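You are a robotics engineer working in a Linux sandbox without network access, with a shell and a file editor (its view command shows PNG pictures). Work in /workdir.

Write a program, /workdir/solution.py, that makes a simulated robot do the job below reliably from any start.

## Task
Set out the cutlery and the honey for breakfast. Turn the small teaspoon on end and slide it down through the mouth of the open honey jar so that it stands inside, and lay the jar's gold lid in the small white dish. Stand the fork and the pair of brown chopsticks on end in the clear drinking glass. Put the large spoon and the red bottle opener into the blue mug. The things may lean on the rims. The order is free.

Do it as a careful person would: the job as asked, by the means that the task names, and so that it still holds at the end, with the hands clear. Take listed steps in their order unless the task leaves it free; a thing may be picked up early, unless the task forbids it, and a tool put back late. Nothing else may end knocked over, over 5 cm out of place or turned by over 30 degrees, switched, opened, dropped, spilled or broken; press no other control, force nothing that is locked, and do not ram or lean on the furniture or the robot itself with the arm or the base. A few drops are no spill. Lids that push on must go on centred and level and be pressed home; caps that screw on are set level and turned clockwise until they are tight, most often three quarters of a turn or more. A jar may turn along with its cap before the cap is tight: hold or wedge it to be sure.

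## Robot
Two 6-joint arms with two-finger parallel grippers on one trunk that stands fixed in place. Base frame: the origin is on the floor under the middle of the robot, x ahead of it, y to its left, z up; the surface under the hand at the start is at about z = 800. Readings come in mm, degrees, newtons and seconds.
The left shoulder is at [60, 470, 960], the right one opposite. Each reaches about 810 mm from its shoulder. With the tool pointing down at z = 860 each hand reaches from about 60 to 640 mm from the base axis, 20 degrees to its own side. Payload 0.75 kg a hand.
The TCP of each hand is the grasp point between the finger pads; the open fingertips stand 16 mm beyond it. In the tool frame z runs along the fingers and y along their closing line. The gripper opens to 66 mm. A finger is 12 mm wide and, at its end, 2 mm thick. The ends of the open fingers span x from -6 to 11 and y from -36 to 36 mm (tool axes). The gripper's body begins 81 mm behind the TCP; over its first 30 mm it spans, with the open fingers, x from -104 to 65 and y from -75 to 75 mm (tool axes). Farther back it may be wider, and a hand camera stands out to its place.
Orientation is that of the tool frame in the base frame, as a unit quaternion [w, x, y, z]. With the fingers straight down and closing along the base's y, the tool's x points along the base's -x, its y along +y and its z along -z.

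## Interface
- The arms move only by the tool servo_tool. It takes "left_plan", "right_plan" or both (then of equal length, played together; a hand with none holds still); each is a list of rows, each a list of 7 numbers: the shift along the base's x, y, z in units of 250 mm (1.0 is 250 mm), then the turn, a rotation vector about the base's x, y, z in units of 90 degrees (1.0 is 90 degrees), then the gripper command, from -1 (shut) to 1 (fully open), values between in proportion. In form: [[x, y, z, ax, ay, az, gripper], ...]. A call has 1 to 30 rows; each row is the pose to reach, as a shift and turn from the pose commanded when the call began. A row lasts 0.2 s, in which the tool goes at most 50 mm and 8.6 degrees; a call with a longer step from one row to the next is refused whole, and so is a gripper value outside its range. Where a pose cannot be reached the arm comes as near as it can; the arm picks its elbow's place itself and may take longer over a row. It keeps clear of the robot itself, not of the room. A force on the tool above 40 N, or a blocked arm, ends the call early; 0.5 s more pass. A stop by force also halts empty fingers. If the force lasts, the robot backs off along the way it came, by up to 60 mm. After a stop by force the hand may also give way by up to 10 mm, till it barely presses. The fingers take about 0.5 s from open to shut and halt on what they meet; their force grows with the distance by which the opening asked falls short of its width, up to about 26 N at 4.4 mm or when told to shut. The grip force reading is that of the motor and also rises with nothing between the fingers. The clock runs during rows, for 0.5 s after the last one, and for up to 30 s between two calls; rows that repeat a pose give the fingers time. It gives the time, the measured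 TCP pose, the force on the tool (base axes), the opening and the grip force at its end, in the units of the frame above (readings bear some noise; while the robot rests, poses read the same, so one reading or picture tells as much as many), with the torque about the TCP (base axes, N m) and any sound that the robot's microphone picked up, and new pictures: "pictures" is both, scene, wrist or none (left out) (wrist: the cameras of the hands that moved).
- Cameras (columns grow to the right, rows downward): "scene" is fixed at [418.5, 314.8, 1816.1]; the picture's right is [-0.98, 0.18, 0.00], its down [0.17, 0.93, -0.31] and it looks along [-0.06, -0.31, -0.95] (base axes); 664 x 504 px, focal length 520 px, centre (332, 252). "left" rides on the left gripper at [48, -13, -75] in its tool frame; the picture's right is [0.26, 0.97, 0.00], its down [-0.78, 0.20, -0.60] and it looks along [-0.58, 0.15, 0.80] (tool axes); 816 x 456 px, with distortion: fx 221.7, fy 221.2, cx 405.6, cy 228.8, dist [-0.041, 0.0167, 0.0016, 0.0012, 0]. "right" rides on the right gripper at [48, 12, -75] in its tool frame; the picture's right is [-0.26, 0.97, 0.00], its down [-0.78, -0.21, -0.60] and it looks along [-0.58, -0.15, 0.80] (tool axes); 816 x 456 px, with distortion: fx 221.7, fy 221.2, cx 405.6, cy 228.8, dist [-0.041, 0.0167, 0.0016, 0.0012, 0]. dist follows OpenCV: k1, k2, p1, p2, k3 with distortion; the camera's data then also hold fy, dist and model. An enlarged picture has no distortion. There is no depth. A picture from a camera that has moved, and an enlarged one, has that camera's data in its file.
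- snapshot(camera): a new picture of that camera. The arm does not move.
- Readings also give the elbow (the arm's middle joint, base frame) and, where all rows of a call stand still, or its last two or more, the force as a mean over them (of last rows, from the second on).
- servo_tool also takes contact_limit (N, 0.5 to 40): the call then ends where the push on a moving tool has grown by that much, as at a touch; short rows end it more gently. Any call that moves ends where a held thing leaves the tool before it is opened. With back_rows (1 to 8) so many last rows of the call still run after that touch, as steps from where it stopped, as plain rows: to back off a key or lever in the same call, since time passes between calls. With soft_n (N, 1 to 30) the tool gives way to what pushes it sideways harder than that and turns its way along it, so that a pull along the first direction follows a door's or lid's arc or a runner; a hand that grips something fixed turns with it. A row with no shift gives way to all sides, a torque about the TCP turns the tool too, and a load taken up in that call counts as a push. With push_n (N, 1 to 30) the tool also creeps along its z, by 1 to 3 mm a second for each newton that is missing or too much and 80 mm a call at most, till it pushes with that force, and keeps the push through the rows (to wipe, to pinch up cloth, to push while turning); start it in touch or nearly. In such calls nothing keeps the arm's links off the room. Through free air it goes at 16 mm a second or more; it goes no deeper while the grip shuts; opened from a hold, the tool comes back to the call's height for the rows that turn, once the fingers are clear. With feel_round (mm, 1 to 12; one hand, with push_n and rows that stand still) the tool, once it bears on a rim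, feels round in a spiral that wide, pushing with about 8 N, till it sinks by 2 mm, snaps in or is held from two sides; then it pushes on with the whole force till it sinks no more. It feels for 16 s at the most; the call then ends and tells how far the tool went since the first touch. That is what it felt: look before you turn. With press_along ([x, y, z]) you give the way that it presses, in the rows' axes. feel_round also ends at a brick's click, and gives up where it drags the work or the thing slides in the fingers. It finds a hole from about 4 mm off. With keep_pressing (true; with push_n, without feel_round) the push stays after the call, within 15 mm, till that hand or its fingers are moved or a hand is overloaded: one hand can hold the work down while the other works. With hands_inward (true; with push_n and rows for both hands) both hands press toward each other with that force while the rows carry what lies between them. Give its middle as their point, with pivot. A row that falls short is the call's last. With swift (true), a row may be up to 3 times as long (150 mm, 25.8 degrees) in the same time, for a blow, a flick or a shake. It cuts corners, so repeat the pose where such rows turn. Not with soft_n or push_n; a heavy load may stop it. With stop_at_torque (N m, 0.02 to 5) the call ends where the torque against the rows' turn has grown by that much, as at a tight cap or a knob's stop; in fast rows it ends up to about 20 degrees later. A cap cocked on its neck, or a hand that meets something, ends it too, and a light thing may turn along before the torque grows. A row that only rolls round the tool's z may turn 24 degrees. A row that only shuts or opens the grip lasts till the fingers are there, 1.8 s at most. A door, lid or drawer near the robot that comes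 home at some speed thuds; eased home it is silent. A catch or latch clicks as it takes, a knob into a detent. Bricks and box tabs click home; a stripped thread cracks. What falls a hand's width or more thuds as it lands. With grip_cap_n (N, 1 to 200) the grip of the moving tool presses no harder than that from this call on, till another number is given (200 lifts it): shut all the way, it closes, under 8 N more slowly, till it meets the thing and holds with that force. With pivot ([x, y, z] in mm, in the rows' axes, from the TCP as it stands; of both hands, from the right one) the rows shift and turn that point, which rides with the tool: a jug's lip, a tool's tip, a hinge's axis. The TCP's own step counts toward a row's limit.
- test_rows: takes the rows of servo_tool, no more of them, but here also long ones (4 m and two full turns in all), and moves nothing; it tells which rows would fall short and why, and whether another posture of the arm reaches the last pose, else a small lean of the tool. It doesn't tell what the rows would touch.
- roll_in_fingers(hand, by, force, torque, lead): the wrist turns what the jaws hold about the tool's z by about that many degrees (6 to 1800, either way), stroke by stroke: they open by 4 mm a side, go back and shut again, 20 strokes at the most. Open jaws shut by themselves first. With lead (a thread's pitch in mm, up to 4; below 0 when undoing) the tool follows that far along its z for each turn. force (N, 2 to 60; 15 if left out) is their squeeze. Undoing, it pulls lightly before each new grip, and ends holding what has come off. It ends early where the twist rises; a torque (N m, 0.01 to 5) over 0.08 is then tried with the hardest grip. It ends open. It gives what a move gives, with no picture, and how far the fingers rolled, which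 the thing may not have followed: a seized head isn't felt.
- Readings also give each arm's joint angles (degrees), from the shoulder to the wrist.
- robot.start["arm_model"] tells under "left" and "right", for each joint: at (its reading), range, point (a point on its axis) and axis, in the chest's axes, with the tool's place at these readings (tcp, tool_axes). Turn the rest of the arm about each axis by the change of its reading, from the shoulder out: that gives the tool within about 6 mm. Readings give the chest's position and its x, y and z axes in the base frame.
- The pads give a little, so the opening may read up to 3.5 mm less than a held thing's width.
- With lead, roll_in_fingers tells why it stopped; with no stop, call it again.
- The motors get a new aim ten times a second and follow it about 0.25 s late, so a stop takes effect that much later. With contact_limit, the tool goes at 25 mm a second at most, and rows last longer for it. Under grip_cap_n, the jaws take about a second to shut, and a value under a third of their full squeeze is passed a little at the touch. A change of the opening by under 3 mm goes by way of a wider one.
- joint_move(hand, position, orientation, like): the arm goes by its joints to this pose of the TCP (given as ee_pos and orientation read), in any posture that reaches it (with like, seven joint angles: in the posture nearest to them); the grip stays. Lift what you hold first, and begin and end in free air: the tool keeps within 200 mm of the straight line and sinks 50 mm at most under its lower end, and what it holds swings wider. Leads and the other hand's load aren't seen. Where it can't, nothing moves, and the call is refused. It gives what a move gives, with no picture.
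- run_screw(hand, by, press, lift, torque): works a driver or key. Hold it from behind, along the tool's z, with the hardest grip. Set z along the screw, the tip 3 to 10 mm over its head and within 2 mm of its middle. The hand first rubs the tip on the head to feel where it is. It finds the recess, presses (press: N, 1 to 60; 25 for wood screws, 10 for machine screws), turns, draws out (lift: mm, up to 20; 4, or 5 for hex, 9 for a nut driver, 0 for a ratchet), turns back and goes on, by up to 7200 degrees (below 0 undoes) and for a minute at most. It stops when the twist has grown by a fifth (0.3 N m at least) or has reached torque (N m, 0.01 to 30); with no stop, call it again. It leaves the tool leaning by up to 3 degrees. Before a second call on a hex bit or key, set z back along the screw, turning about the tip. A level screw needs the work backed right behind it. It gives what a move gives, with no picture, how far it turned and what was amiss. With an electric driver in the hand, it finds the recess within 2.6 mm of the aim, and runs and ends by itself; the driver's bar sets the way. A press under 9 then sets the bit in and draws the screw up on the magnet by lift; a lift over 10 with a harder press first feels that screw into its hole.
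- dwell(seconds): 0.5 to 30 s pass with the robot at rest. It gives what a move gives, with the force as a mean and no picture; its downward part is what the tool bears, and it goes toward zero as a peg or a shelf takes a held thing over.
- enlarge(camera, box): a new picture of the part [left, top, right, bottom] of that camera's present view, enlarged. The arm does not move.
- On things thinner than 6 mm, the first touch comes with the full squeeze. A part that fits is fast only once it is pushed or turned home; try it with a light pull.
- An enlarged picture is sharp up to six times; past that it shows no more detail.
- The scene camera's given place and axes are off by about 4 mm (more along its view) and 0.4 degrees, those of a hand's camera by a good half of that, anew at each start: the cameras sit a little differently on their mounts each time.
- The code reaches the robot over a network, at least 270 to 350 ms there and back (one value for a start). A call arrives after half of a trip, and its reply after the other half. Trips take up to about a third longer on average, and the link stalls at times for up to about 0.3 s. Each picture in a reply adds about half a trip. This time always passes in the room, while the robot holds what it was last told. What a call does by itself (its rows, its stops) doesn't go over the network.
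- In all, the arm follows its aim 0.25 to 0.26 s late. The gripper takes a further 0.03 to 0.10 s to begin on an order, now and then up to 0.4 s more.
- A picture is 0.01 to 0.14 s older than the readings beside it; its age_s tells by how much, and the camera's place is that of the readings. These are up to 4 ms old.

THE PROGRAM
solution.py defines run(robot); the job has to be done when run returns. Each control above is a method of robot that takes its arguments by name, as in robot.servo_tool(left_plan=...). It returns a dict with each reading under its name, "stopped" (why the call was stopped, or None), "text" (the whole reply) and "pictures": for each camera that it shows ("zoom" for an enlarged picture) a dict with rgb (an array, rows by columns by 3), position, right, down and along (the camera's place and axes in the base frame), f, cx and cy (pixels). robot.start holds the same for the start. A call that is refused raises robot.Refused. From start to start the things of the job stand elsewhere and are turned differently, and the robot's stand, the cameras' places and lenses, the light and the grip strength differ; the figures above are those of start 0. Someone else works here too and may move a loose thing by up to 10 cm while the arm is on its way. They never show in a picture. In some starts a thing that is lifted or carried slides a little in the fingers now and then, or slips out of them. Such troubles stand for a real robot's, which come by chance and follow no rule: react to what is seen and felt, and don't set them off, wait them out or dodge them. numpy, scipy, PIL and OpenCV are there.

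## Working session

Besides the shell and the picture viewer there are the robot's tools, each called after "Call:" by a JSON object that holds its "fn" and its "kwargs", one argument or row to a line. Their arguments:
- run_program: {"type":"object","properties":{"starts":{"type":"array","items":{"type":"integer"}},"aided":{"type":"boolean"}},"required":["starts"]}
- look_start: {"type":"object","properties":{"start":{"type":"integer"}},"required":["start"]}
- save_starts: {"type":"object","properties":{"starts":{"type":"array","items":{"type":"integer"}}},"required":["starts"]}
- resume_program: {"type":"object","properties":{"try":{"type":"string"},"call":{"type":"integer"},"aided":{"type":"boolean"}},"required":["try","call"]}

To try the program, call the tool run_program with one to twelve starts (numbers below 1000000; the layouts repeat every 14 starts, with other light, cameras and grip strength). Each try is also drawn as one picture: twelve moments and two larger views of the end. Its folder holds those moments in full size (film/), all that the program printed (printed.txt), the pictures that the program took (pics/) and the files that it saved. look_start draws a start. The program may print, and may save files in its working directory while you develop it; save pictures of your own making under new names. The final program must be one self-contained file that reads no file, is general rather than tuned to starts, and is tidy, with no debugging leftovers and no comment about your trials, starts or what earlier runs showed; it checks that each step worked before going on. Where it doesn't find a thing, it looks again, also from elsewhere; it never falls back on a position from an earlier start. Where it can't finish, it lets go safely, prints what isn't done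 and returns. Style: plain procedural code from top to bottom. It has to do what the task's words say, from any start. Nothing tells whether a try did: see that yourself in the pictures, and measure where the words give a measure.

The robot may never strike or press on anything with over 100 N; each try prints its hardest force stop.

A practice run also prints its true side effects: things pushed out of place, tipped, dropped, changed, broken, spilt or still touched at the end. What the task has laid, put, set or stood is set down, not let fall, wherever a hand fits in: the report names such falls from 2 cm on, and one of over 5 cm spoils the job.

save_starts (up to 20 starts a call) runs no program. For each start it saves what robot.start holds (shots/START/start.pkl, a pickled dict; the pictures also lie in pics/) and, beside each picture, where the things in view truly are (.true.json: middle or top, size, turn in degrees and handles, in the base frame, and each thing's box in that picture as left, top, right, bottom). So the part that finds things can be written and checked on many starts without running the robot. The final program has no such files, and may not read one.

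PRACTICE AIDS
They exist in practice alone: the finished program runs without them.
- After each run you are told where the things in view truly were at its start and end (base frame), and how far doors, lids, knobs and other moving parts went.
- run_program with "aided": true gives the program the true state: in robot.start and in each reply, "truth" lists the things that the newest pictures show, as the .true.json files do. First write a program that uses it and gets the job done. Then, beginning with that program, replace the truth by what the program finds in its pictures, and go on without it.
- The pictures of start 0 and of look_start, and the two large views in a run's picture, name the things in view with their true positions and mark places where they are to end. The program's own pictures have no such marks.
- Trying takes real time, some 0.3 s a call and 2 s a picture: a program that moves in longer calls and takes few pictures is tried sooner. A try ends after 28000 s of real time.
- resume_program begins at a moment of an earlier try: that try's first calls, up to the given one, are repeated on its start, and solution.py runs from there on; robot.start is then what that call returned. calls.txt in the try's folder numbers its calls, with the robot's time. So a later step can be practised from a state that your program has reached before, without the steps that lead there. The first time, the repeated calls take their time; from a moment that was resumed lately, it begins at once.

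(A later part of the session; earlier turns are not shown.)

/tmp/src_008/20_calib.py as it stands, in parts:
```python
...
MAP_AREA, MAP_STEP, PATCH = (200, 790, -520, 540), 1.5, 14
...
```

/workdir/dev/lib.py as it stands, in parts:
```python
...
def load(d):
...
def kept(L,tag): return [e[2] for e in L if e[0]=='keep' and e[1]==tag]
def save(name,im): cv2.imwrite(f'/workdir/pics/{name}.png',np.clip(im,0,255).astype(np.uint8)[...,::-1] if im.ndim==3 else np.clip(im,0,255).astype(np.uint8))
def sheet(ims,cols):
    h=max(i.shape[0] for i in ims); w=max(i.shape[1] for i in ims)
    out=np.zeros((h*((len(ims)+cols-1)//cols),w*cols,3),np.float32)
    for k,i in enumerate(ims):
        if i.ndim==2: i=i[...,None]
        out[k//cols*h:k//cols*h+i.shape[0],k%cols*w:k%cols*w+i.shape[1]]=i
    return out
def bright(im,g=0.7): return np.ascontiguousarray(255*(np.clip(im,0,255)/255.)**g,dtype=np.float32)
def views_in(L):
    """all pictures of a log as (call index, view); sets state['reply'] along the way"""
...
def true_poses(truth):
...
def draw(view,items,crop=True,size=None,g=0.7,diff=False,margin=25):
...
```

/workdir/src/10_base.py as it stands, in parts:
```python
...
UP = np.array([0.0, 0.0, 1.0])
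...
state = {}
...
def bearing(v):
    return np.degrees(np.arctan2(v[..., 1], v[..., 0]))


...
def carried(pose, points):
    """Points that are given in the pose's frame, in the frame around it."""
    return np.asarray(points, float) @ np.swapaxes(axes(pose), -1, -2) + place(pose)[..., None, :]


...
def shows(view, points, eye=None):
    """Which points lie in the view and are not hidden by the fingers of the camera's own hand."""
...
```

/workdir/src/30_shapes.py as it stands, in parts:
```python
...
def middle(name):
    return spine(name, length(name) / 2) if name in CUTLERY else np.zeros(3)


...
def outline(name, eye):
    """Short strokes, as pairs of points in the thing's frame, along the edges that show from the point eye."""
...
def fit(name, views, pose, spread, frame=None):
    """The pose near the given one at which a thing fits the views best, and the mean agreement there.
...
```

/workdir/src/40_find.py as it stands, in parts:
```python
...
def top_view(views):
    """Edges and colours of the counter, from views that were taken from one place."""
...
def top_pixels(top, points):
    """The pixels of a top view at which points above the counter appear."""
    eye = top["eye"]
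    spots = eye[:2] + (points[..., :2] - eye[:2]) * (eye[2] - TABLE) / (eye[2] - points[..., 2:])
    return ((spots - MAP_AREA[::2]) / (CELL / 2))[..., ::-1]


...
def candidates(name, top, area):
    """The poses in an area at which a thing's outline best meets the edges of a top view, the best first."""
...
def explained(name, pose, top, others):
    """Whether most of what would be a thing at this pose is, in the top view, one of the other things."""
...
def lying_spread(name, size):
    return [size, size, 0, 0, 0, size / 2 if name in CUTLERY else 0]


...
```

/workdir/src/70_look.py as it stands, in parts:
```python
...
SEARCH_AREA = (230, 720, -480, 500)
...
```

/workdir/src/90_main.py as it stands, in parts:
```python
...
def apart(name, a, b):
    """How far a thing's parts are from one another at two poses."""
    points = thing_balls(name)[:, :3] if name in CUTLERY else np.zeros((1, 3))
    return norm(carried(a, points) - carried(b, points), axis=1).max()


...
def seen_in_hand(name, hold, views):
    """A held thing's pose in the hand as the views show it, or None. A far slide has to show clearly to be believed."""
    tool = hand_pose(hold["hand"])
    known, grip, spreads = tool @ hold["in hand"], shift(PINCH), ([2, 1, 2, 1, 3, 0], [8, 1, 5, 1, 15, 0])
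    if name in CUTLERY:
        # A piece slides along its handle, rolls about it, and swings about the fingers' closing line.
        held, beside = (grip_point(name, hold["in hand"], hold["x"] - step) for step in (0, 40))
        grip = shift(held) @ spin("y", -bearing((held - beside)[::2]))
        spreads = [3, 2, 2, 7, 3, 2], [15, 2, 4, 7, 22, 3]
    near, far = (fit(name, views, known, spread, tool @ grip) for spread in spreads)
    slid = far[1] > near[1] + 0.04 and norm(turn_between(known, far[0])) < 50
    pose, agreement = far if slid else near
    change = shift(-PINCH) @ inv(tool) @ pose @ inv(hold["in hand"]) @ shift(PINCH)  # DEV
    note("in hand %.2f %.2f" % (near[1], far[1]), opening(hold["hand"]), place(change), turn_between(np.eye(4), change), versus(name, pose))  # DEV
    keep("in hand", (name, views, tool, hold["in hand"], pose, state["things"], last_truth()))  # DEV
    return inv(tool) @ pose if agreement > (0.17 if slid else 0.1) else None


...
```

Call:
{"fn": "run_program", "kwargs": {
  "starts": [64,65,66,67,68,69,70,71,72,77],
  "aided": true
}}

```text
start 64: the program ran to its end; ended at 658 s after 312 calls; force stops 0; side effects: none; picture: runs/017_start64/film.png
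truly, at the start (base frame, mm): teaspoon middle [442.0, -117.0, 807.0], turned 48.0 degrees; honey jar top [555.0, -66.0, 804.0], turned -82.0 degrees; fork middle [380.0, 120.0, 811.0], turned -90.0 degrees; tumbler top [450.0, 65.0, 812.0], turned 99.0 degrees; chopsticks middle [290.0, 32.0, 804.0], turned 117.0 degrees; bottle opener middle [309.0, -313.0, 812.0], turned -82.0 degrees; mug top [547.0, -294.0, 807.0], turned -156.0 degrees; spoon middle [380.0, -320.0, 809.0], turned -90.0 degrees; lid middle [310.0, 250.0, 807.0], turned -90.0 degrees; dip dish middle [426.0, 300.0, 815.0], turned -80.0 degrees; tumbler middle [450.0, 65.0, 846.0], turned 99.0 degrees; honey jar middle [555.0, -66.0, 848.0], turned -82.0 degrees; mug middle [531.0, -301.0, 847.0], turned -156.0 degrees
truly, at the end (base frame, mm): teaspoon middle [567.0, -65.0, 870.0], turned -169.0 degrees; honey jar top [555.0, -66.0, 804.0], turned -82.0 degrees; fork middle [481.0, 66.0, 890.0], turned -177.0 degrees; tumbler top [450.0, 65.0, 812.0], turned 99.0 degrees; chopsticks middle [489.0, 73.0, 908.0], turned 173.0 degrees; bottle opener middle [550.0, -291.0, 870.0], turned -131.0 degrees; mug top [547.0, -294.0, 807.0], turned -156.0 degrees; spoon middle [553.0, -281.0, 895.0], turned -2.0 degrees; lid middle [426.0, 299.0, 818.0], turned -77.0 degrees; dip dish middle [426.0, 300.0, 815.0], turned -80.0 degrees; mug middle [531.0, -301.0, 847.0], turned -156.0 degrees
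truly, parts that move: kitchen scale tare button slides from 0 (shut) to 2 (open) mm: -0 at the start, -0 to -0 on the way, -0 at the end; kettle switch turns from 0 (shut) to 14 (open) degrees: 0 at the start, 0 to 0 on the way, 0 at the end; carton flap turns from 0 (shut) to 170 (open) degrees: 0 at the start, 0 to 0 on the way, 0 at the end; front dust tab turns from 0 (shut) to 150 (open) degrees: -0 at the start, -0 to -0 on the way, -0 at the end
Done: everything is in its place.

start 65: the program ran to its end; ended at 585 s after 302 calls; force stops 0; side effects: none; picture: runs/017_start65/film.png
truly, at the start (base frame, mm): teaspoon middle [423.0, -106.0, 807.0], turned -167.0 degrees; honey jar top [603.0, -101.0, 804.0], turned 89.0 degrees; fork middle [393.0, 138.0, 811.0], turned -88.0 degrees; tumbler top [470.0, 30.0, 812.0], turned -90.0 degrees; chopsticks middle [300.0, 48.0, 804.0], turned 84.0 degrees; bottle opener middle [282.0, -153.0, 812.0], turned 69.0 degrees; mug top [586.0, -237.0, 807.0], turned -123.0 degrees; spoon middle [423.0, -329.0, 809.0], turned -75.0 degrees; lid middle [310.0, 250.0, 807.0], turned -90.0 degrees; dip dish middle [443.0, 301.0, 815.0], turned 93.0 degrees; tumbler middle [470.0, 30.0, 846.0], turned -90.0 degrees; honey jar middle [603.0, -101.0, 848.0], turned 89.0 degrees; mug middle [576.0, -252.0, 847.0], turned -123.0 degrees
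truly, at the end (base frame, mm): teaspoon middle [614.0, -103.0, 870.0], turned 162.0 degrees; honey jar top [603.0, -101.0, 804.0], turned 89.0 degrees; fork middle [500.0, 23.0, 890.0], turned 167.0 degrees; tumbler top [470.0, 30.0, 812.0], turned -90.0 degrees; chopsticks middle [510.0, 36.0, 905.0], turned -173.0 degrees; bottle opener middle [595.0, -241.0, 873.0], turned 163.0 degrees; mug top [586.0, -237.0, 807.0], turned -123.0 degrees; spoon middle [613.0, -225.0, 881.0], turned 4.0 degrees; lid middle [443.0, 301.0, 818.0], turned -76.0 degrees; dip dish middle [443.0, 301.0, 815.0], turned 93.0 degrees; mug middle [576.0, -252.0, 847.0], turned -123.0 degrees
truly, parts that move: kitchen scale tare button slides from 0 (shut) to 2 (open) mm: -0 at the start, -0 to -0 on the way, -0 at the end; kettle switch turns from 0 (shut) to 14 (open) degrees: 0 at the start, 0 to 0 on the way, 0 at the end; carton flap turns from 0 (shut) to 170 (open) degrees: 0 at the start, 0 to 0 on the way, 0 at the end; front dust tab turns from 0 (shut) to 150 (open) degrees: -0 at the start, -0 to -0 on the way, -0 at the end
Done: everything is in its place.

start 66: the program ran to its end; ended at 691 s after 355 calls; force stops 0; side effects: none; picture: runs/017_start66/film.png
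truly, at the start (base frame, mm): teaspoon middle [482.0, -43.0, 807.0], turned -111.0 degrees; honey jar top [577.0, 32.0, 804.0], turned 76.0 degrees; fork middle [450.0, 159.0, 811.0], turned 86.0 degrees; tumbler top [538.0, 141.0, 812.0], turned 23.0 degrees; chopsticks middle [383.0, 159.0, 804.0], turned 104.0 degrees; bottle opener middle [370.0, -154.0, 812.0], turned 87.0 degrees; mug top [590.0, -203.0, 807.0], turned 33.0 degrees; spoon middle [471.0, -252.0, 809.0], turned -96.0 degrees; lid middle [410.0, 350.0, 807.0], turned -90.0 degrees; dip dish middle [528.0, 455.0, 815.0], turned -34.0 degrees; tumbler middle [538.0, 141.0, 846.0], turned 23.0 degrees; honey jar middle [577.0, 32.0, 848.0], turned 76.0 degrees; mug middle [605.0, -193.0, 847.0], turned 33.0 degrees
truly, at the end (base frame, mm): teaspoon middle [589.0, 27.0, 871.0], turned 157.0 degrees; honey jar top [577.0, 32.0, 804.0], turned 76.0 degrees; fork middle [543.0, 109.0, 891.0], turned 91.0 degrees; tumbler top [538.0, 141.0, 812.0], turned 24.0 degrees; chopsticks middle [538.0, 103.0, 907.0], turned 103.0 degrees; bottle opener middle [596.0, -199.0, 870.0], turned 164.0 degrees; mug top [590.0, -203.0, 807.0], turned 33.0 degrees; spoon middle [617.0, -215.0, 880.0], turned -10.0 degrees; lid middle [527.0, 453.0, 818.0], turned -74.0 degrees; dip dish middle [528.0, 455.0, 815.0], turned -34.0 degrees
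truly, parts that move: kitchen scale tare button slides from 0 (shut) to 2 (open) mm: -0 at the start, -0 to -0 on the way, -0 at the end; carton flap turns from 0 (shut) to 170 (open) degrees: 0 at the start, 0 to 0 on the way, 0 at the end; kettle switch turns from 0 (shut) to 14 (open) degrees: 0 at the start, 0 to 0 on the way, 0 at the end; front dust tab turns from 0 (shut) to 150 (open) degrees: -0 at the start, -0 to -0 on the way, -0 at the end; second drawer slides from 0 (shut) to 595 (open) mm: 0 at the start, 0 to 0 on the way, 0 at the end
Done: everything is in its place.

start 67: the program ran to its end; ended at 642 s after 308 calls; force stops 0; side effects: none; picture: runs/017_start67/film.png
truly, at the start (base frame, mm): teaspoon middle [412.0, -128.0, 807.0], turned 18.0 degrees; honey jar top [652.0, -95.0, 804.0], turned -120.0 degrees; fork middle [407.0, 95.0, 811.0], turned 85.0 degrees; tumbler top [490.0, 36.0, 812.0], turned 177.0 degrees; chopsticks middle [300.0, 119.0, 804.0], turned -90.0 degrees; bottle opener middle [348.0, -265.0, 812.0], turned -107.0 degrees; mug top [583.0, -289.0, 807.0], turned -43.0 degrees; spoon middle [430.0, -320.0, 809.0], turned -90.0 degrees; lid middle [360.0, 250.0, 807.0], turned -90.0 degrees; dip dish middle [491.0, 287.0, 815.0], turned -13.0 degrees; tumbler middle [490.0, 36.0, 846.0], turned 177.0 degrees; mug middle [596.0, -301.0, 847.0], turned -43.0 degrees; honey jar middle [652.0, -95.0, 848.0], turned -120.0 degrees
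truly, at the end (base frame, mm): teaspoon middle [664.0, -97.0, 871.0], turned -173.0 degrees; honey jar top [652.0, -95.0, 804.0], turned -120.0 degrees; fork middle [519.0, 22.0, 891.0], turned 157.0 degrees; tumbler top [490.0, 36.0, 812.0], turned 178.0 degrees; chopsticks middle [532.0, 33.0, 908.0], turned 158.0 degrees; bottle opener middle [582.0, -283.0, 870.0], turned -127.0 degrees; mug top [583.0, -289.0, 807.0], turned -43.0 degrees; spoon middle [606.0, -269.0, 882.0], turned 56.0 degrees; lid middle [491.0, 287.0, 818.0], turned -74.0 degrees; dip dish middle [491.0, 287.0, 815.0], turned -13.0 degrees; mug middle [596.0, -301.0, 847.0], turned -43.0 degrees
truly, parts that move: kitchen scale tare button slides from 0 (shut) to 2 (open) mm: -0 at the start, -0 to -0 on the way, -0 at the end; kettle switch turns from 0 (shut) to 14 (open) degrees: 0 at the start, 0 to 0 on the way, 0 at the end; carton flap turns from 0 (shut) to 170 (open) degrees: 0 at the start, 0 to 0 on the way, 0 at the end; front dust tab turns from 0 (shut) to 150 (open) degrees: -0 at the start, -0 to -0 on the way, -0 at the end; kettle lid turns from 0 (shut) to 82 (open) degrees: -0 at the start, -0 to -0 on the way, -0 at the end
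Done: everything is in its place.

start 68: the program ran to its end; ended at 696 s after 344 calls; force stops 0; side effects: none; picture: runs/017_start68/film.png
truly, at the start (base frame, mm): teaspoon middle [380.0, -100.0, 807.0], turned -90.0 degrees; honey jar top [623.0, -80.0, 804.0], turned -143.0 degrees; fork middle [338.0, 169.0, 811.0], turned 0.0 degrees; tumbler top [467.0, 43.0, 812.0], turned -95.0 degrees; chopsticks middle [290.0, 17.0, 804.0], turned -109.0 degrees; bottle opener middle [283.0, -205.0, 812.0], turned -126.0 degrees; mug top [572.0, -303.0, 807.0], turned 81.0 degrees; spoon middle [360.0, -318.0, 809.0], turned 0.0 degrees; lid middle [310.0, 250.0, 807.0], turned -90.0 degrees; dip dish middle [431.0, 299.0, 815.0], turned 150.0 degrees; tumbler middle [467.0, 43.0, 846.0], turned -95.0 degrees; mug middle [575.0, -285.0, 847.0], turned 81.0 degrees; honey jar middle [623.0, -80.0, 848.0], turned -143.0 degrees
truly, at the end (base frame, mm): teaspoon middle [630.0, -70.0, 871.0], turned -122.0 degrees; honey jar top [623.0, -80.0, 804.0], turned -143.0 degrees; fork middle [477.0, 13.0, 890.0], turned 108.0 degrees; tumbler top [467.0, 43.0, 812.0], turned -95.0 degrees; chopsticks middle [466.0, 1.0, 905.0], turned 94.0 degrees; bottle opener middle [577.0, -301.0, 870.0], turned 174.0 degrees; mug top [572.0, -303.0, 807.0], turned 81.0 degrees; spoon middle [584.0, -306.0, 893.0], turned 32.0 degrees; lid middle [431.0, 300.0, 818.0], turned -74.0 degrees; dip dish middle [431.0, 299.0, 815.0], turned 150.0 degrees; mug middle [575.0, -285.0, 847.0], turned 81.0 degrees
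truly, parts that move: kitchen scale tare button slides from 0 (shut) to 2 (open) mm: -0 at the start, -0 to -0 on the way, -0 at the end; kettle switch turns from 0 (shut) to 14 (open) degrees: 0 at the start, 0 to 0 on the way, 0 at the end; carton flap turns from 0 (shut) to 170 (open) degrees: 0 at the start, 0 to 0 on the way, 0 at the end; front dust tab turns from 0 (shut) to 150 (open) degrees: -0 at the start, -0 to -0 on the way, -0 at the end
Done: everything is in its place.

start 69: the program ran to its end; ended at 852 s after 392 calls; force stops 0; side effects: none; picture: runs/017_start69/film.png
truly, at the start (base frame, mm): teaspoon middle [464.0, -36.0, 807.0], turned 79.0 degrees; honey jar top [564.0, 13.0, 804.0], turned -156.0 degrees; fork middle [430.0, 220.0, 811.0], turned -90.0 degrees; tumbler top [511.0, 121.0, 812.0], turned -79.0 degrees; chopsticks middle [335.0, 116.0, 804.0], turned -62.0 degrees; bottle opener middle [372.0, -177.0, 812.0], turned 177.0 degrees; mug top [583.0, -179.0, 807.0], turned 88.0 degrees; spoon middle [514.0, -261.0, 809.0], turned -1.0 degrees; lid middle [360.0, 350.0, 807.0], turned -90.0 degrees; dip dish middle [486.0, 439.0, 815.0], turned 120.0 degrees; tumbler middle [511.0, 121.0, 846.0], turned -79.0 degrees; honey jar middle [564.0, 13.0, 848.0], turned -156.0 degrees; mug middle [584.0, -161.0, 847.0], turned 88.0 degrees; large folded baking paper sheet middle [632.0, 375.0, 800.0]
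truly, at the end (base frame, mm): teaspoon middle [464.0, -36.0, 807.0], turned 79.0 degrees; honey jar top [564.0, 13.0, 804.0], turned -156.0 degrees; fork middle [541.0, 114.0, 890.0], turned 167.0 degrees; tumbler top [511.0, 121.0, 812.0], turned -79.0 degrees; chopsticks middle [553.0, 125.0, 909.0], turned 164.0 degrees; bottle opener middle [598.0, -182.0, 875.0], turned -179.0 degrees; mug top [583.0, -179.0, 807.0], turned 88.0 degrees; spoon middle [599.0, -201.0, 884.0], turned 143.0 degrees; lid middle [487.0, 439.0, 818.0], turned -59.0 degrees; dip dish middle [486.0, 439.0, 815.0], turned 120.0 degrees
truly, parts that move: kitchen scale tare button slides from 0 (shut) to 2 (open) mm: -0 at the start, -0 to -0 on the way, -0 at the end; front dust tab turns from 0 (shut) to 150 (open) degrees: -0 at the start, -0 to -0 on the way, -0 at the end; carton flap turns from 0 (shut) to 170 (open) degrees: 0 at the start, 0 to 0 on the way, 0 at the end; kettle switch turns from 0 (shut) to 14 (open) degrees: 0 at the start, 0 to 0 on the way, 0 at the end
Not done: teaspoon into the jar.

start 70: the program ran to its end; ended at 774 s after 371 calls; force stops 0; side effects: none; picture: runs/017_start70/film.png
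truly, at the start (base frame, mm): teaspoon middle [496.0, -40.0, 807.0], turned 115.0 degrees; honey jar top [593.0, -22.0, 804.0], turned 171.0 degrees; fork middle [430.0, 220.0, 811.0], turned -90.0 degrees; tumbler top [517.0, 105.0, 812.0], turned -27.0 degrees; chopsticks middle [386.0, 163.0, 804.0], turned 95.0 degrees; bottle opener middle [317.0, -101.0, 812.0], turned 92.0 degrees; mug top [544.0, -166.0, 807.0], turned -94.0 degrees; spoon middle [401.0, -208.0, 809.0], turned 93.0 degrees; lid middle [360.0, 350.0, 807.0], turned -90.0 degrees; dip dish middle [501.0, 299.0, 815.0], turned 94.0 degrees; tumbler middle [517.0, 105.0, 846.0], turned -27.0 degrees; mug middle [543.0, -184.0, 847.0], turned -94.0 degrees; honey jar middle [593.0, -22.0, 848.0], turned 171.0 degrees
truly, at the end (base frame, mm): teaspoon middle [604.0, -23.0, 870.0], turned 178.0 degrees; honey jar top [593.0, -22.0, 804.0], turned 171.0 degrees; fork middle [547.0, 111.0, 890.0], turned -168.0 degrees; tumbler top [517.0, 105.0, 812.0], turned -27.0 degrees; chopsticks middle [557.0, 105.0, 906.0], turned -178.0 degrees; bottle opener middle [548.0, -162.0, 870.0], turned -178.0 degrees; mug top [544.0, -166.0, 807.0], turned -94.0 degrees; spoon middle [575.0, -173.0, 883.0], turned -2.0 degrees; lid middle [500.0, 299.0, 818.0], turned -85.0 degrees; dip dish middle [501.0, 299.0, 815.0], turned 94.0 degrees
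truly, parts that move: kitchen scale tare button slides from 0 (shut) to 2 (open) mm: -0 at the start, -0 to -0 on the way, -0 at the end; kettle switch turns from 0 (shut) to 14 (open) degrees: 0 at the start, 0 to 0 on the way, 0 at the end; front dust tab turns from 0 (shut) to 150 (open) degrees: -0 at the start, -0 to -0 on the way, -0 at the end; carton flap turns from 0 (shut) to 170 (open) degrees: 0 at the start, 0 to 0 on the way, 0 at the end
Done: everything is in its place.

start 71: the program ran to its end; ended at 600 s after 302 calls; force stops 0; side effects: none; picture: runs/017_start71/film.png
truly, at the start (base frame, mm): teaspoon middle [289.0, -149.0, 807.0], turned 25.0 degrees; honey jar top [547.0, -120.0, 804.0], turned -168.0 degrees; fork middle [366.0, 91.0, 811.0], turned -91.0 degrees; tumbler top [444.0, 37.0, 812.0], turned 108.0 degrees; chopsticks middle [313.0, 59.0, 804.0], turned 94.0 degrees; bottle opener middle [290.0, -304.0, 812.0], turned 119.0 degrees; mug top [566.0, -241.0, 807.0], turned 23.0 degrees; spoon middle [433.0, -332.0, 809.0], turned -83.0 degrees; lid middle [310.0, 250.0, 807.0], turned -90.0 degrees; dip dish middle [419.0, 322.0, 815.0], turned 36.0 degrees; tumbler middle [444.0, 37.0, 846.0], turned 108.0 degrees; honey jar middle [547.0, -120.0, 848.0], turned -168.0 degrees; mug middle [582.0, -234.0, 847.0], turned 23.0 degrees
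truly, at the end (base frame, mm): teaspoon middle [555.0, -110.0, 871.0], turned -141.0 degrees; honey jar top [547.0, -120.0, 804.0], turned -168.0 degrees; fork middle [475.0, 39.0, 890.0], turned -179.0 degrees; tumbler top [444.0, 37.0, 812.0], turned 109.0 degrees; chopsticks middle [483.0, 28.0, 909.0], turned -177.0 degrees; bottle opener middle [571.0, -239.0, 870.0], turned 171.0 degrees; mug top [566.0, -241.0, 807.0], turned 23.0 degrees; spoon middle [595.0, -254.0, 883.0], turned -15.0 degrees; lid middle [418.0, 322.0, 818.0], turned -71.0 degrees; dip dish middle [419.0, 322.0, 815.0], turned 36.0 degrees; mug middle [582.0, -234.0, 847.0], turned 23.0 degrees
truly, parts that move: kitchen scale tare button slides from 0 (shut) to 2 (open) mm: -0 at the start, -0 to -0 on the way, -0 at the end; kettle switch turns from 0 (shut) to 14 (open) degrees: 0 at the start, 0 to 0 on the way, 0 at the end; carton flap turns from 0 (shut) to 170 (open) degrees: 0 at the start, 0 to 0 on the way, 0 at the end; front dust tab turns from 0 (shut) to 150 (open) degrees: -0 at the start, -0 to -0 on the way, -0 at the end
Done: everything is in its place.

start 72: the program ran to its end; ended at 593 s after 305 calls; force stops 0; side effects: none; picture: runs/017_start72/film.png
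truly, at the start (base frame, mm): teaspoon middle [500.0, -136.0, 807.0], turned 79.0 degrees; honey jar top [596.0, -60.0, 804.0], turned 61.0 degrees; fork middle [480.0, 170.0, 811.0], turned -90.0 degrees; tumbler top [579.0, 87.0, 812.0], turned -94.0 degrees; chopsticks middle [375.0, 136.0, 804.0], turned 80.0 degrees; bottle opener middle [375.0, -194.0, 812.0], turned 79.0 degrees; mug top [619.0, -190.0, 807.0], turned -8.0 degrees; spoon middle [532.0, -284.0, 809.0], turned -1.0 degrees; lid middle [410.0, 300.0, 807.0], turned -90.0 degrees; dip dish middle [560.0, 270.0, 815.0], turned -90.0 degrees; tumbler middle [579.0, 87.0, 846.0], turned -94.0 degrees; honey jar middle [596.0, -60.0, 848.0], turned 61.0 degrees
truly, at the end (base frame, mm): teaspoon middle [606.0, -57.0, 869.0], turned 174.0 degrees; honey jar top [596.0, -60.0, 804.0], turned 61.0 degrees; fork middle [610.0, 87.0, 890.0], turned 180.0 degrees; tumbler top [579.0, 87.0, 812.0], turned -94.0 degrees; chopsticks middle [619.0, 100.0, 909.0], turned 177.0 degrees; bottle opener middle [624.0, -187.0, 870.0], turned 170.0 degrees; mug top [619.0, -190.0, 807.0], turned -8.0 degrees; spoon middle [647.0, -202.0, 882.0], turned -5.0 degrees; lid middle [560.0, 268.0, 818.0], turned -90.0 degrees; dip dish middle [560.0, 269.0, 815.0], turned -90.0 degrees
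truly, parts that move: kitchen scale tare button slides from 0 (shut) to 2 (open) mm: -0 at the start, -0 to -0 on the way, -0 at the end; kettle switch turns from 0 (shut) to 14 (open) degrees: 0 at the start, 0 to 0 on the way, 0 at the end; carton flap turns from 0 (shut) to 170 (open) degrees: 0 at the start, 0 to 0 on the way, 0 at the end; front dust tab turns from 0 (shut) to 150 (open) degrees: -0 at the start, -0 to -0 on the way, -0 at the end
Done: everything is in its place.

start 77: the program ran to its end; ended at 804 s after 386 calls; force stops 0; side effects: none; picture: runs/017_start77/film.png
truly, at the start (base frame, mm): teaspoon middle [430.0, 0.0, 807.0], turned -90.0 degrees; honey jar top [522.0, -14.0, 804.0], turned 67.0 degrees; fork middle [430.0, 220.0, 811.0], turned -90.0 degrees; tumbler top [527.0, 143.0, 812.0], turned 9.0 degrees; chopsticks middle [374.0, 151.0, 804.0], turned -87.0 degrees; bottle opener middle [404.0, -156.0, 812.0], turned 32.0 degrees; mug top [581.0, -226.0, 807.0], turned 173.0 degrees; spoon middle [371.0, -252.0, 809.0], turned 177.0 degrees; lid middle [360.0, 350.0, 807.0], turned -90.0 degrees; dip dish middle [490.0, 398.0, 815.0], turned 128.0 degrees; tumbler middle [527.0, 143.0, 846.0], turned 9.0 degrees; honey jar middle [522.0, -14.0, 848.0], turned 67.0 degrees; mug middle [563.0, -224.0, 847.0], turned 173.0 degrees; large folded baking paper sheet middle [632.0, 375.0, 800.0]
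truly, at the end (base frame, mm): teaspoon middle [535.0, -16.0, 871.0], turned 171.0 degrees; honey jar top [522.0, -14.0, 804.0], turned 67.0 degrees; fork middle [559.0, 144.0, 891.0], turned 179.0 degrees; tumbler top [527.0, 143.0, 812.0], turned 8.0 degrees; chopsticks middle [566.0, 132.0, 908.0], turned -177.0 degrees; bottle opener middle [582.0, -222.0, 869.0], turned -108.0 degrees; mug top [581.0, -226.0, 807.0], turned 173.0 degrees; spoon middle [557.0, -246.0, 882.0], turned -121.0 degrees; lid middle [489.0, 397.0, 818.0], turned -79.0 degrees; dip dish middle [490.0, 398.0, 815.0], turned 128.0 degrees
truly, parts that move: kitchen scale tare button slides from 0 (shut) to 2 (open) mm: -0 at the start, -0 to -0 on the way, -0 at the end; front dust tab turns from 0 (shut) to 150 (open) degrees: -0 at the start, -0 to -0 on the way, -0 at the end; carton flap turns from 0 (shut) to 170 (open) degrees: 0 at the start, 0 to 0 on the way, 0 at the end; kettle switch turns from 0 (shut) to 14 (open) degrees: 0 at the start, 0 to 0 on the way, 0 at the end
Done: everything is in its place.
```

```bash
cd /workdir; cat dev/m.sh dev/n.sh; grep -v '^\[[0-9]* t=[0-9]* w=[0-9]*\]      ' runs/017_start69/notes.txt | cut -c1-220 | sed -n 1,90p
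```

```text
#!/bin/bash
# m.sh RUN: the notes of a run, very short
grep -v '\]     ' /workdir/runs/$1/notes.txt | grep -v 'aligned\| look \| vessel 0\| way \| survey$\|in hand\| foot \|calibrated\| fallen \| first$\|lifted 0.[2-9]' | sed "s/ t=[0-9]* w=[0-9]*//; s/np.float64//g; s/array//g; s/[{}'(),:]//g; s/\(\.[0-9][0-9]\)[0-9]*/\1/g; s/  */ /g; s/PRACTICE //; s/ cost/ c/g; s/ tilt/ t/; s/ roll/ r/; s/ bank/ b/; s/ hand / /; s/ end / e/; s/ shut \([0-9.]* [0-9.]*\).*/ shut \1/" | cut -c1-110 | awk '{k=$0; sub(/^\[[0-9]*\]/,"",k); if(k!=p) print; p=k}'
#!/bin/bash
# n.sh RUN [pattern]: the notes of a run, short
grep -v '\]     ' /workdir/runs/$1/notes.txt | grep -v "${2:-aligned\| look \| vessel 0\| way \| survey$}" | sed 's/ w=[0-9]*//; s/np.float64//g; s/array//g' | cut -c1-140
[38 t=77 w=179]  calibrated [128, 101, 177, 71, 110, 108, 110, 132, 206, 167, 148, 135] [ 0.3  0.2 -0.2 -0.2 -0.2 -0.7] [-0.5 -0.   0.   0.8  0.2 -0.9]
[41 t=77 w=410]  survey teas[-194.8   87.     0. ]
[41 t=77 w=412]  first teas[-194.8   87.     0. ]
[41 t=77 w=412]  lid {'tilt': 0, 'roll': 0, 'bank': 0, 'end': 0, 'x': 0, 'hand': 'left'} cost 0.3
[44 t=120 w=429]  aligned 0.35 [-0.2  0.1  0.1]
[46 t=124 w=434]  look 0.49 wide 0.49 at 0 err[ 1.1 -1.   0. ]
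[49 t=128 w=443]  look 0.62 wide 0.62 at 0 err[ 0.9 -1.1  0. ]
[54 t=137 w=454]  shut 58.4 59.0 [ 0.9  0.  -0.4]
[56 t=139 w=462]  lifted 0.53 58.4
[56 t=139 w=462]  swing False
[61 t=147 w=487]  in hand 0.56 0.58 57.5 [-1.3  0.2  0.8] [0.3 0.6 0. ] err[ 0.9 -1.  -1.5]
[61 t=147 w=487]  vessel 0.26 [1.5 2.4 0. ] err[2.6 0.  0. ]
[61 t=147 w=487]  way az 25 cost 0.4 room 64
[66 t=157 w=506]  in hand 0.37 0.40 57.5 [-0.5  1.  -0. ] [ 0.1 -1.2  0. ] err[ 2.7  0.4 -1. ]
[66 t=157 w=506]  foot [-1.3  0.8 33. ]
[72 t=164 w=524]  in vessel lid 0.40 err[ 2.7 -0.2 -0.4]
[77 t=175 w=542]  strays []
[80 t=175 w=554]  survey teas[-194.5   89.8    0. ]
[80 t=175 w=554]  teaspoon {'end': 1, 'x': 27, 'tilt': 14, 'roll': 0, 'bank': 0, 'hand': 'right'} cost 1.0
[83 t=188 w=570]  aligned 0.27 [-0.4 -0.1  0.2]
[85 t=194 w=578]  look 0.16 wide 0.20 at 38 err[-183.2   87.1    0. ]
[90 t=204 w=600]  survey teas[-195.    88.3    0. ]
[90 t=204 w=601]  teaspoon {'end': 1, 'x': 27, 'tilt': 14, 'roll': 0, 'bank': 0, 'hand': 'right'} cost 1.0
[93 t=213 w=617]  aligned 0.28 [-0.4 -0.1 -0. ]
[95 t=219 w=625]  look 0.16 wide 0.20 at 36 err[-183.8   85.5    0. ]
[100 t=229 w=649]  survey teas[-194.6   89.2    0. ]
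[100 t=229 w=649]  teaspoon {'end': 1, 'x': 27, 'tilt': 14, 'roll': 180, 'bank': 0, 'hand': 'left'} cost 1.2
[103 t=240 w=667]  aligned 0.39 [-0.1  0.  -0.2]
[105 t=247 w=677]  look 0.19 wide 0.15 at 25 err[-196.4   87.5    0. ]
[110 t=257 w=701]  survey teas[-193.9   90.7    0. ]
[110 t=257 w=701]  teaspoon {'end': 1, 'x': 27, 'tilt': 14, 'roll': 180, 'bank': 0, 'hand': 'left'} cost 1.5
[113 t=268 w=715]  aligned 0.37 [-0.  -0.  -0.2]
[115 t=274 w=724]  look 0.19 wide 0.14 at 26 err[-195.7   88.     0. ]
[120 t=284 w=747]  survey teas[-194.3   89.3    0. ]
[120 t=284 w=748]  teaspoon {'end': 1, 'x': 27, 'tilt': 14, 'roll': 180, 'bank': 0, 'hand': 'left'} cost 1.2
[123 t=295 w=763]  aligned 0.37 [-0.  -0.  -0.2]
[125 t=301 w=771]  look 0.17 wide 0.13 at 8 err[-198.3   88.5    0. ]
[130 t=311 w=793]  survey teas[-194.6   86.8    0. ]
[130 t=311 w=793]  bottle opener {'end': 1, 'x': 30, 'tilt': 14, 'roll': 0, 'bank': 0, 'hand': 'right'} cost 0.5
[133 t=321 w=807]  aligned 0.55 [-0.1 -0.   0.2]
[135 t=328 w=816]  look 0.40 wide 0.34 at 2 err[ 2.2 -1.3 -0.5]
[137 t=332 w=822]  look 0.36 wide 0.36 at 2 err[ 6.6 -1.1 -0.5]
[143 t=341 w=835]  shut 21.1 23.6 [0.3 1.  0.9]
[145 t=343 w=839]  lifted 0.35 21.3
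[147 t=343 w=846]  in hand 0.20 0.31 21.3 [-4.5 -0.4  5. ] [ 7.1 17.4 -4. ] err[ 0.2 -1.4 -1.8]
[147 t=343 w=846]  swing 38
[163 t=386 w=908]  fallen bottle opener [0.38]
[163 t=386 w=908]  examined bottle opener 0.38 2 [ -2.7 -11.2  56.1] err[ 0.4 -0.7 -2. ]
[163 t=386 w=911]  survey teas[-194.6   89.2    0. ]
[163 t=386 w=911]  bottle opener {'end': 1, 'x': 30, 'tilt': 14, 'roll': 0, 'bank': 0, 'hand': 'right'} cost 0.8
[166 t=394 w=925]  aligned 0.57 [-0.  -0.   0.1]
[168 t=401 w=935]  look 0.41 wide 0.41 at 3 err[-1.2 -0.7 -2. ]
[171 t=406 w=944]  look 0.46 wide 0.46 at 0 err[-0.2 -0.5 -2. ]
[177 t=415 w=961]  shut 21.8 23.6 [ 0.  -0.6 -1. ]
[179 t=417 w=968]  lifted 0.55 21.8
[181 t=417 w=975]  in hand 0.39 0.39 21.8 [-0.1  0.6 -1.4] [-5.4  1.4  1.9] err[ 0.1 -1.4 -2.2]
[181 t=417 w=975]  swing 3
[186 t=428 w=1003]  in hand 0.33 0.35 21.8 [ 1.6  2.2 -1.3] [-5.5 -0.5  2.7] err[-0.2 -2.6  0.9]
[186 t=428 w=1003]  vessel 0.44 [ 0.2 -1.6  0. ] err[-0.8 -2.8  0. ]
[186 t=428 w=1003]  way az -13 cost 0.6 room 20
[194 t=440 w=1035]  in hand 0.26 0.26 21.8 [-0.8 -0.5 -0.3] [-0.7  1.  -0.7] err[ 0.1 -2.5  0.2]
[194 t=440 w=1035]  foot [ -4.2 -10.5  73.6]
[194 t=440 w=1036]  vessel 0.37 [ 0.9 -2.9  0. ] err[-0.1 -4.1  0. ]
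[202 t=455 w=1067]  in vessel bottle opener 0.33 err[-2.3 -1.2  0.4]
[207 t=468 w=1087]  strays []
[210 t=468 w=1104]  survey teas[-194.5   90.8    0. ]
[210 t=468 w=1114]  large spoon {'end': 1, 'x': 72, 'tilt': 14, 'roll': 0, 'bank': 0, 'hand': 'right'} cost 4.0
[213 t=488 w=1134]  aligned 0.51 [ 0.1 -0.1  0.1]
[215 t=493 w=1142]  look 0.51 wide 0.51 at 0 err[-1.3 -1.7  0. ]
[217 t=496 w=1148]  look 0.61 wide 0.61 at 0 err[-1.  -1.7  0. ]
[223 t=505 w=1162]  shut 8.5 9.8 [-0.3  0.9  0.4]
[225 t=507 w=1168]  lifted 0.64 8.5
[227 t=507 w=1175]  in hand 0.28 0.28 8.5 [ 0.3 -0.7  1.5] [-1.7 -0.9  0.1] err[-2.  -1.9 -1.7]
[227 t=507 w=1175]  swing 3
[233 t=524 w=1214]  in hand 0.32 0.32 8.5 [-0.8 -0.1  1.1] [ 5.  -1.5 -1. ] err[ 0.7 -0.3  0.4]
[233 t=524 w=1214]  vessel 0.40 [ 0.6 -1.1  0. ] err[-0.5 -2.3  0. ]
[233 t=524 w=1214]  way az -25 cost 3.5 room 21
[238 t=530 w=1232]  in hand 0.26 0.28 8.5 [-0.6  0.4 -0.6] [ 2.7  0.2 -0.4] err[-0.9 -0.3  0.6]
[238 t=530 w=1232]  foot [-24.    9.7  74.7]
[238 t=530 w=1232]  vessel 0.33 [ 0.6 -0.9  0. ] err[-0.5 -2.1  0. ]
[246 t=545 w=1267]  in vessel large spoon 0.26 err[ 2.2 -1.2  1. ]
[251 t=560 w=1294]  strays []
[254 t=560 w=1310]  survey teas[-194.5   90.6    0. ]
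[254 t=560 w=1310]  fork {'end': 1, 'x': 84, 'tilt': 14, 'roll': 0, 'bank': 0, 'hand': 'left'} cost 0.3
[257 t=573 w=1323]  aligned 0.30 [-0.3  0.1  0.1]
[259 t=578 w=1331]  look 0.63 wide 0.60 at 1 err[ 0.5 -0.2  0. ]
[261 t=581 w=1337]  look 0.66 wide 0.66 at 0 err[ 0.6 -0.1  0. ]
[267 t=589 w=1352]  shut 6.9 6.9 [-0.2  1.   0.4]
[269 t=591 w=1358]  lifted 0.68 6.9
[271 t=591 w=1365]  in hand 0.31 0.31 6.9 [-1.6 -0.4 -0.9] [-1.7  0.4 -0.9] err[ 0.5 -1.7  0.1]
```

```bash
cd /workdir && grep 'teaspoon \[' runs/017_start69/notes.txt | cut -c1-200 | head -20; cat > dev/t92.py <<'EOF'
exec(open('/workdir/dev/lib.py').read())
L=load(sys.argv[1]); state['errors']=kept(L,'errors')[-1]
V=views_in(L)
tiles=[v for n,v in V if v['camera']=='scene'][:8]
top=top_view(tiles)
im=bright(top['colours'])
print(im.shape,MAP_AREA)
K=[k for k in kept(L,'look') if k[0]=='teaspoon']
name,view,known,pose,truth=K[0]
T=true_poses(L[0][2]['truth'])
for p,c in((known,(255,0,0)),(T['teaspoon'],(0,255,0))):
    for u in top_pixels(top,carried(p,outline('teaspoon',1e5*UP).mean(1)))[::2]: cv2.circle(im,u.astype(int).tolist(),0,c,-1)
save('top69',sheet([im[:450,250:900],draw(view,[(name,pose,(255,0,0))],crop=False,size=(650,450))],2))
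EOF
OMP_NUM_THREADS=1 python3 dev/t92.py 017_start69
```

```text
[38 t=77 w=366]      teaspoon [(0.21, 0.25), (0.26, 0.24), (0.13, 0.24), (0.11, 0.24), (0.12, 0.24)]
[41 t=77 w=410]      teaspoon [(0.23, 0.24), (0.24, 0.24), (0.28, 0.24), (0.23, 0.23), (0.23, 0.23)]
[80 t=175 w=554]      teaspoon [(0.28, 0.25)]
[90 t=204 w=600]      teaspoon [(0.28, 0.25)]
[100 t=229 w=649]      teaspoon [(0.28, 0.25)]
[110 t=257 w=701]      teaspoon [(0.28, 0.25)]
[120 t=284 w=747]      teaspoon [(0.28, 0.25)]
[130 t=311 w=793]      teaspoon [(0.28, 0.25)]
[163 t=386 w=911]      teaspoon [(0.28, 0.25)]
[210 t=468 w=1104]      teaspoon [(0.28, 0.25)]
[254 t=560 w=1309]      teaspoon [(0.28, 0.25)]
[297 t=642 w=1485]      teaspoon [(0.28, 0.25)]
[342 t=730 w=1653]      teaspoon [(0.28, 0.25)]
[352 t=756 w=1683]      teaspoon [(0.28, 0.25)]
[362 t=780 w=1712]      teaspoon [(0.28, 0.25)]
[372 t=804 w=1741]      teaspoon [(0.28, 0.25)]
[382 t=827 w=1769]      teaspoon [(0.28, 0.25)]
[392 t=850 w=1801]      teaspoon [(0.28, 0.25)]
(590, 1060, 3) (200, 790, -520, 540)
```

View /workdir/pics/top69.png

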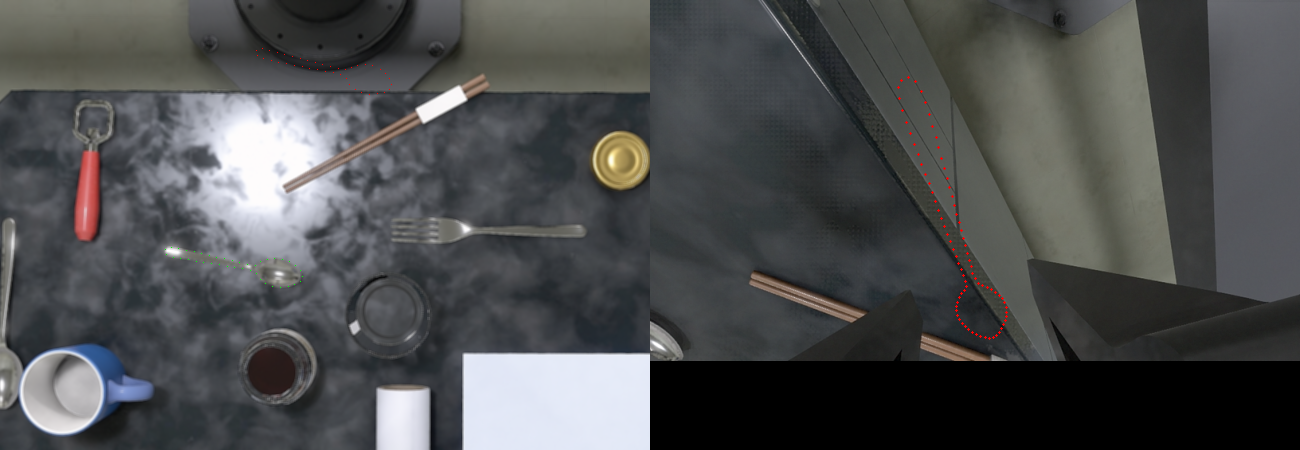

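```bash
cd /workdir && cat > dev/t93.py <<'EOF'
exec(open('/workdir/dev/lib.py').read())
L=load(sys.argv[1]); state['errors']=kept(L,'errors')[-1]
V=views_in(L)
tiles=[v for n,v in V if v['camera']=='scene'][:8]; hands=[v for n,v in V if v['camera']!='scene' and n<=38]
top=top_view(tiles)
T=true_poses(L[0][2]['truth'])
name='teaspoon'
others={k:v for k,v in T.items() if k!=name}
for k,(pose,rough) in enumerate(candidates(name,top,SEARCH_AREA)):
    ex=explained(name,pose,top,others)
    c=carried(pose,[middle(name)])[0]
    print(k,c[:2],round(bearing(pose[:3,0])),'%.3f'%rough,'expl' if ex else '%.2f %.2f'%(fit(name,tiles,pose,lying_spread(name,3))[1],fit(name,tiles+hands,pose,lying_spread(name,3))[1]),'TRUE' if apart(name,pose,T[name])<15 else '')
print([round(fit(name,[v],T[name],lying_spread(name,3))[1],2) for v in tiles+hands])
print(fit(name,tiles+hands,T[name],lying_spread(name,3))[1])
t=[v for v in tiles if shows(v,carried(T[name],[middle(name)])).all()][0]
save('ts69',sheet([draw(t,[(name,T[name],(0,255,0))],size=(600,400),margin=50),128+200*np.clip(norm(top['field'],axis=-1)[150:350,350:650],0,1).repeat(2,0).repeat(2,1)-100],2))
EOF
OMP_NUM_THREADS=1 python3 dev/t93.py 017_start69; ls shots | wc -l; ls dev | tr '\n' ' '
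```

```text
0 [ 370. -172.] 174 0.330 expl 
1 [ 370. -184.] 177 0.307 expl 
2 [ 520. -264.] 0 0.299 expl 
3 [ 474. -258.] 171 0.278 expl 
4 [430. 226.] -90 0.274 expl 
5 [ 422. -188.] -3 0.256 expl 
6 [668. 158.] -174 0.249 0.18 0.21 
7 [718. 262.] -96 0.243 0.21 0.26 
8 [ 498. -262.] 0 0.241 expl 
9 [432. 262.] 87 0.239 expl 
10 [358.  86.] 111 0.238 expl 
11 [656. 106.] 174 0.237 0.17 0.13 
12 [668. 110.] 168 0.236 0.17 0.11 
13 [640. 106.] 174 0.235 0.16 0.11 
14 [ 394. -186.] -3 0.232 expl 
15 [ 562. -180.] 63 0.229 expl 
16 [ 364. -310.] 177 0.229 0.26 0.22 
17 [316. 136.] 138 0.224 0.20 0.19 
18 [ 642. -186.] -126 0.224 expl 
19 [270.  52.] 75 0.223 0.25 0.12 
20 [718. 238.] -96 0.223 0.20 0.18 
21 [464. -36.] 78 0.223 0.37 0.57 TRUE
22 [280. 152.] -48 0.222 0.28 0.12 
23 [ 440. -170.] -3 0.221 0.22 0.18 
24 [434. 288.] 84 0.217 expl 
25 [ 408. -172.] 3 0.216 expl 
26 [ 626. -194.] -69 0.216 0.20 0.09 
27 [624. 106.] 174 0.215 0.26 0.12 
28 [262. 106.] 102 0.215 0.20 0.07 
29 [614. 192.] -174 0.215 0.16 0.16 
30 [ 428. -336.] 84 0.214 0.21 0.19 
31 [328. 144.] 105 0.213 expl 
32 [260. 118.] 108 0.213 0.22 0.06 
33 [702. 104.] -171 0.213 0.15 0.13 
34 [344. 102.] 120 0.212 expl 
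35 [ 438. -190.] -3 0.212 0.26 0.18 
36 [ 340. -432.] 0 0.210 0.08 0.03 
37 [ 548. -192.] -96 0.209 0.21 0.16 
38 [552. 272.] -84 0.208 0.15 0.19 
39 [282.  46.] 54 0.207 0.22 0.10 
[0.0, 0.35, 0.36, 0.0, 0.0, 0.37, 0.45, 0.0, 0.0, 0.53, 0.71, 0.66, 0.58, 0.72, 0.0, 0.59, 0.78, 0.7, 0.68, 0.74]
0.5647877776236656
14
__pycache__ build.py data e1.py e2.py e3.py e4.py e5.py e6.py ed.py edge43.pk err4.pkl exp1.py exp2.py exp3.py flow.py kin.py lib.py loc1.pkl loc3.pkl loc6.pkl m.sh mk1.py n.sh plans.pk t1.py t10.py t11.py t12.py t13.py t14.py t15.py t16.py t17.py t18.py t19.py t2.py t20.py t21.py t22.py t23.py t24.py t25.py t26.py t27.py t28.py t29.py t3.py t30.py t31.py t32.py t4.py t40.py t41.py t42.py t43.py t44.py t45.py t46.py t47.py t48.py t49.py t5.py t50.py t51.py t52.py t53.py t54.py t55.py t56.py t57.py t58.py t59.py t6.py t60.py t61.py t62.py t63.py t64.py t65.py t66.py t67.py t68.py t69.py t7.py t70.py t71.py t72.py t73.py t74.py t75.py t76.py t77.py t78.py t79.py t8.py t80.py t81.py t82.py t83.py t84.py t85.py t86.py t87.py t88.py t89.py t9.py t90.py t91.py t92.py t93.py tiles.pkl vis.py wrap.py 
```

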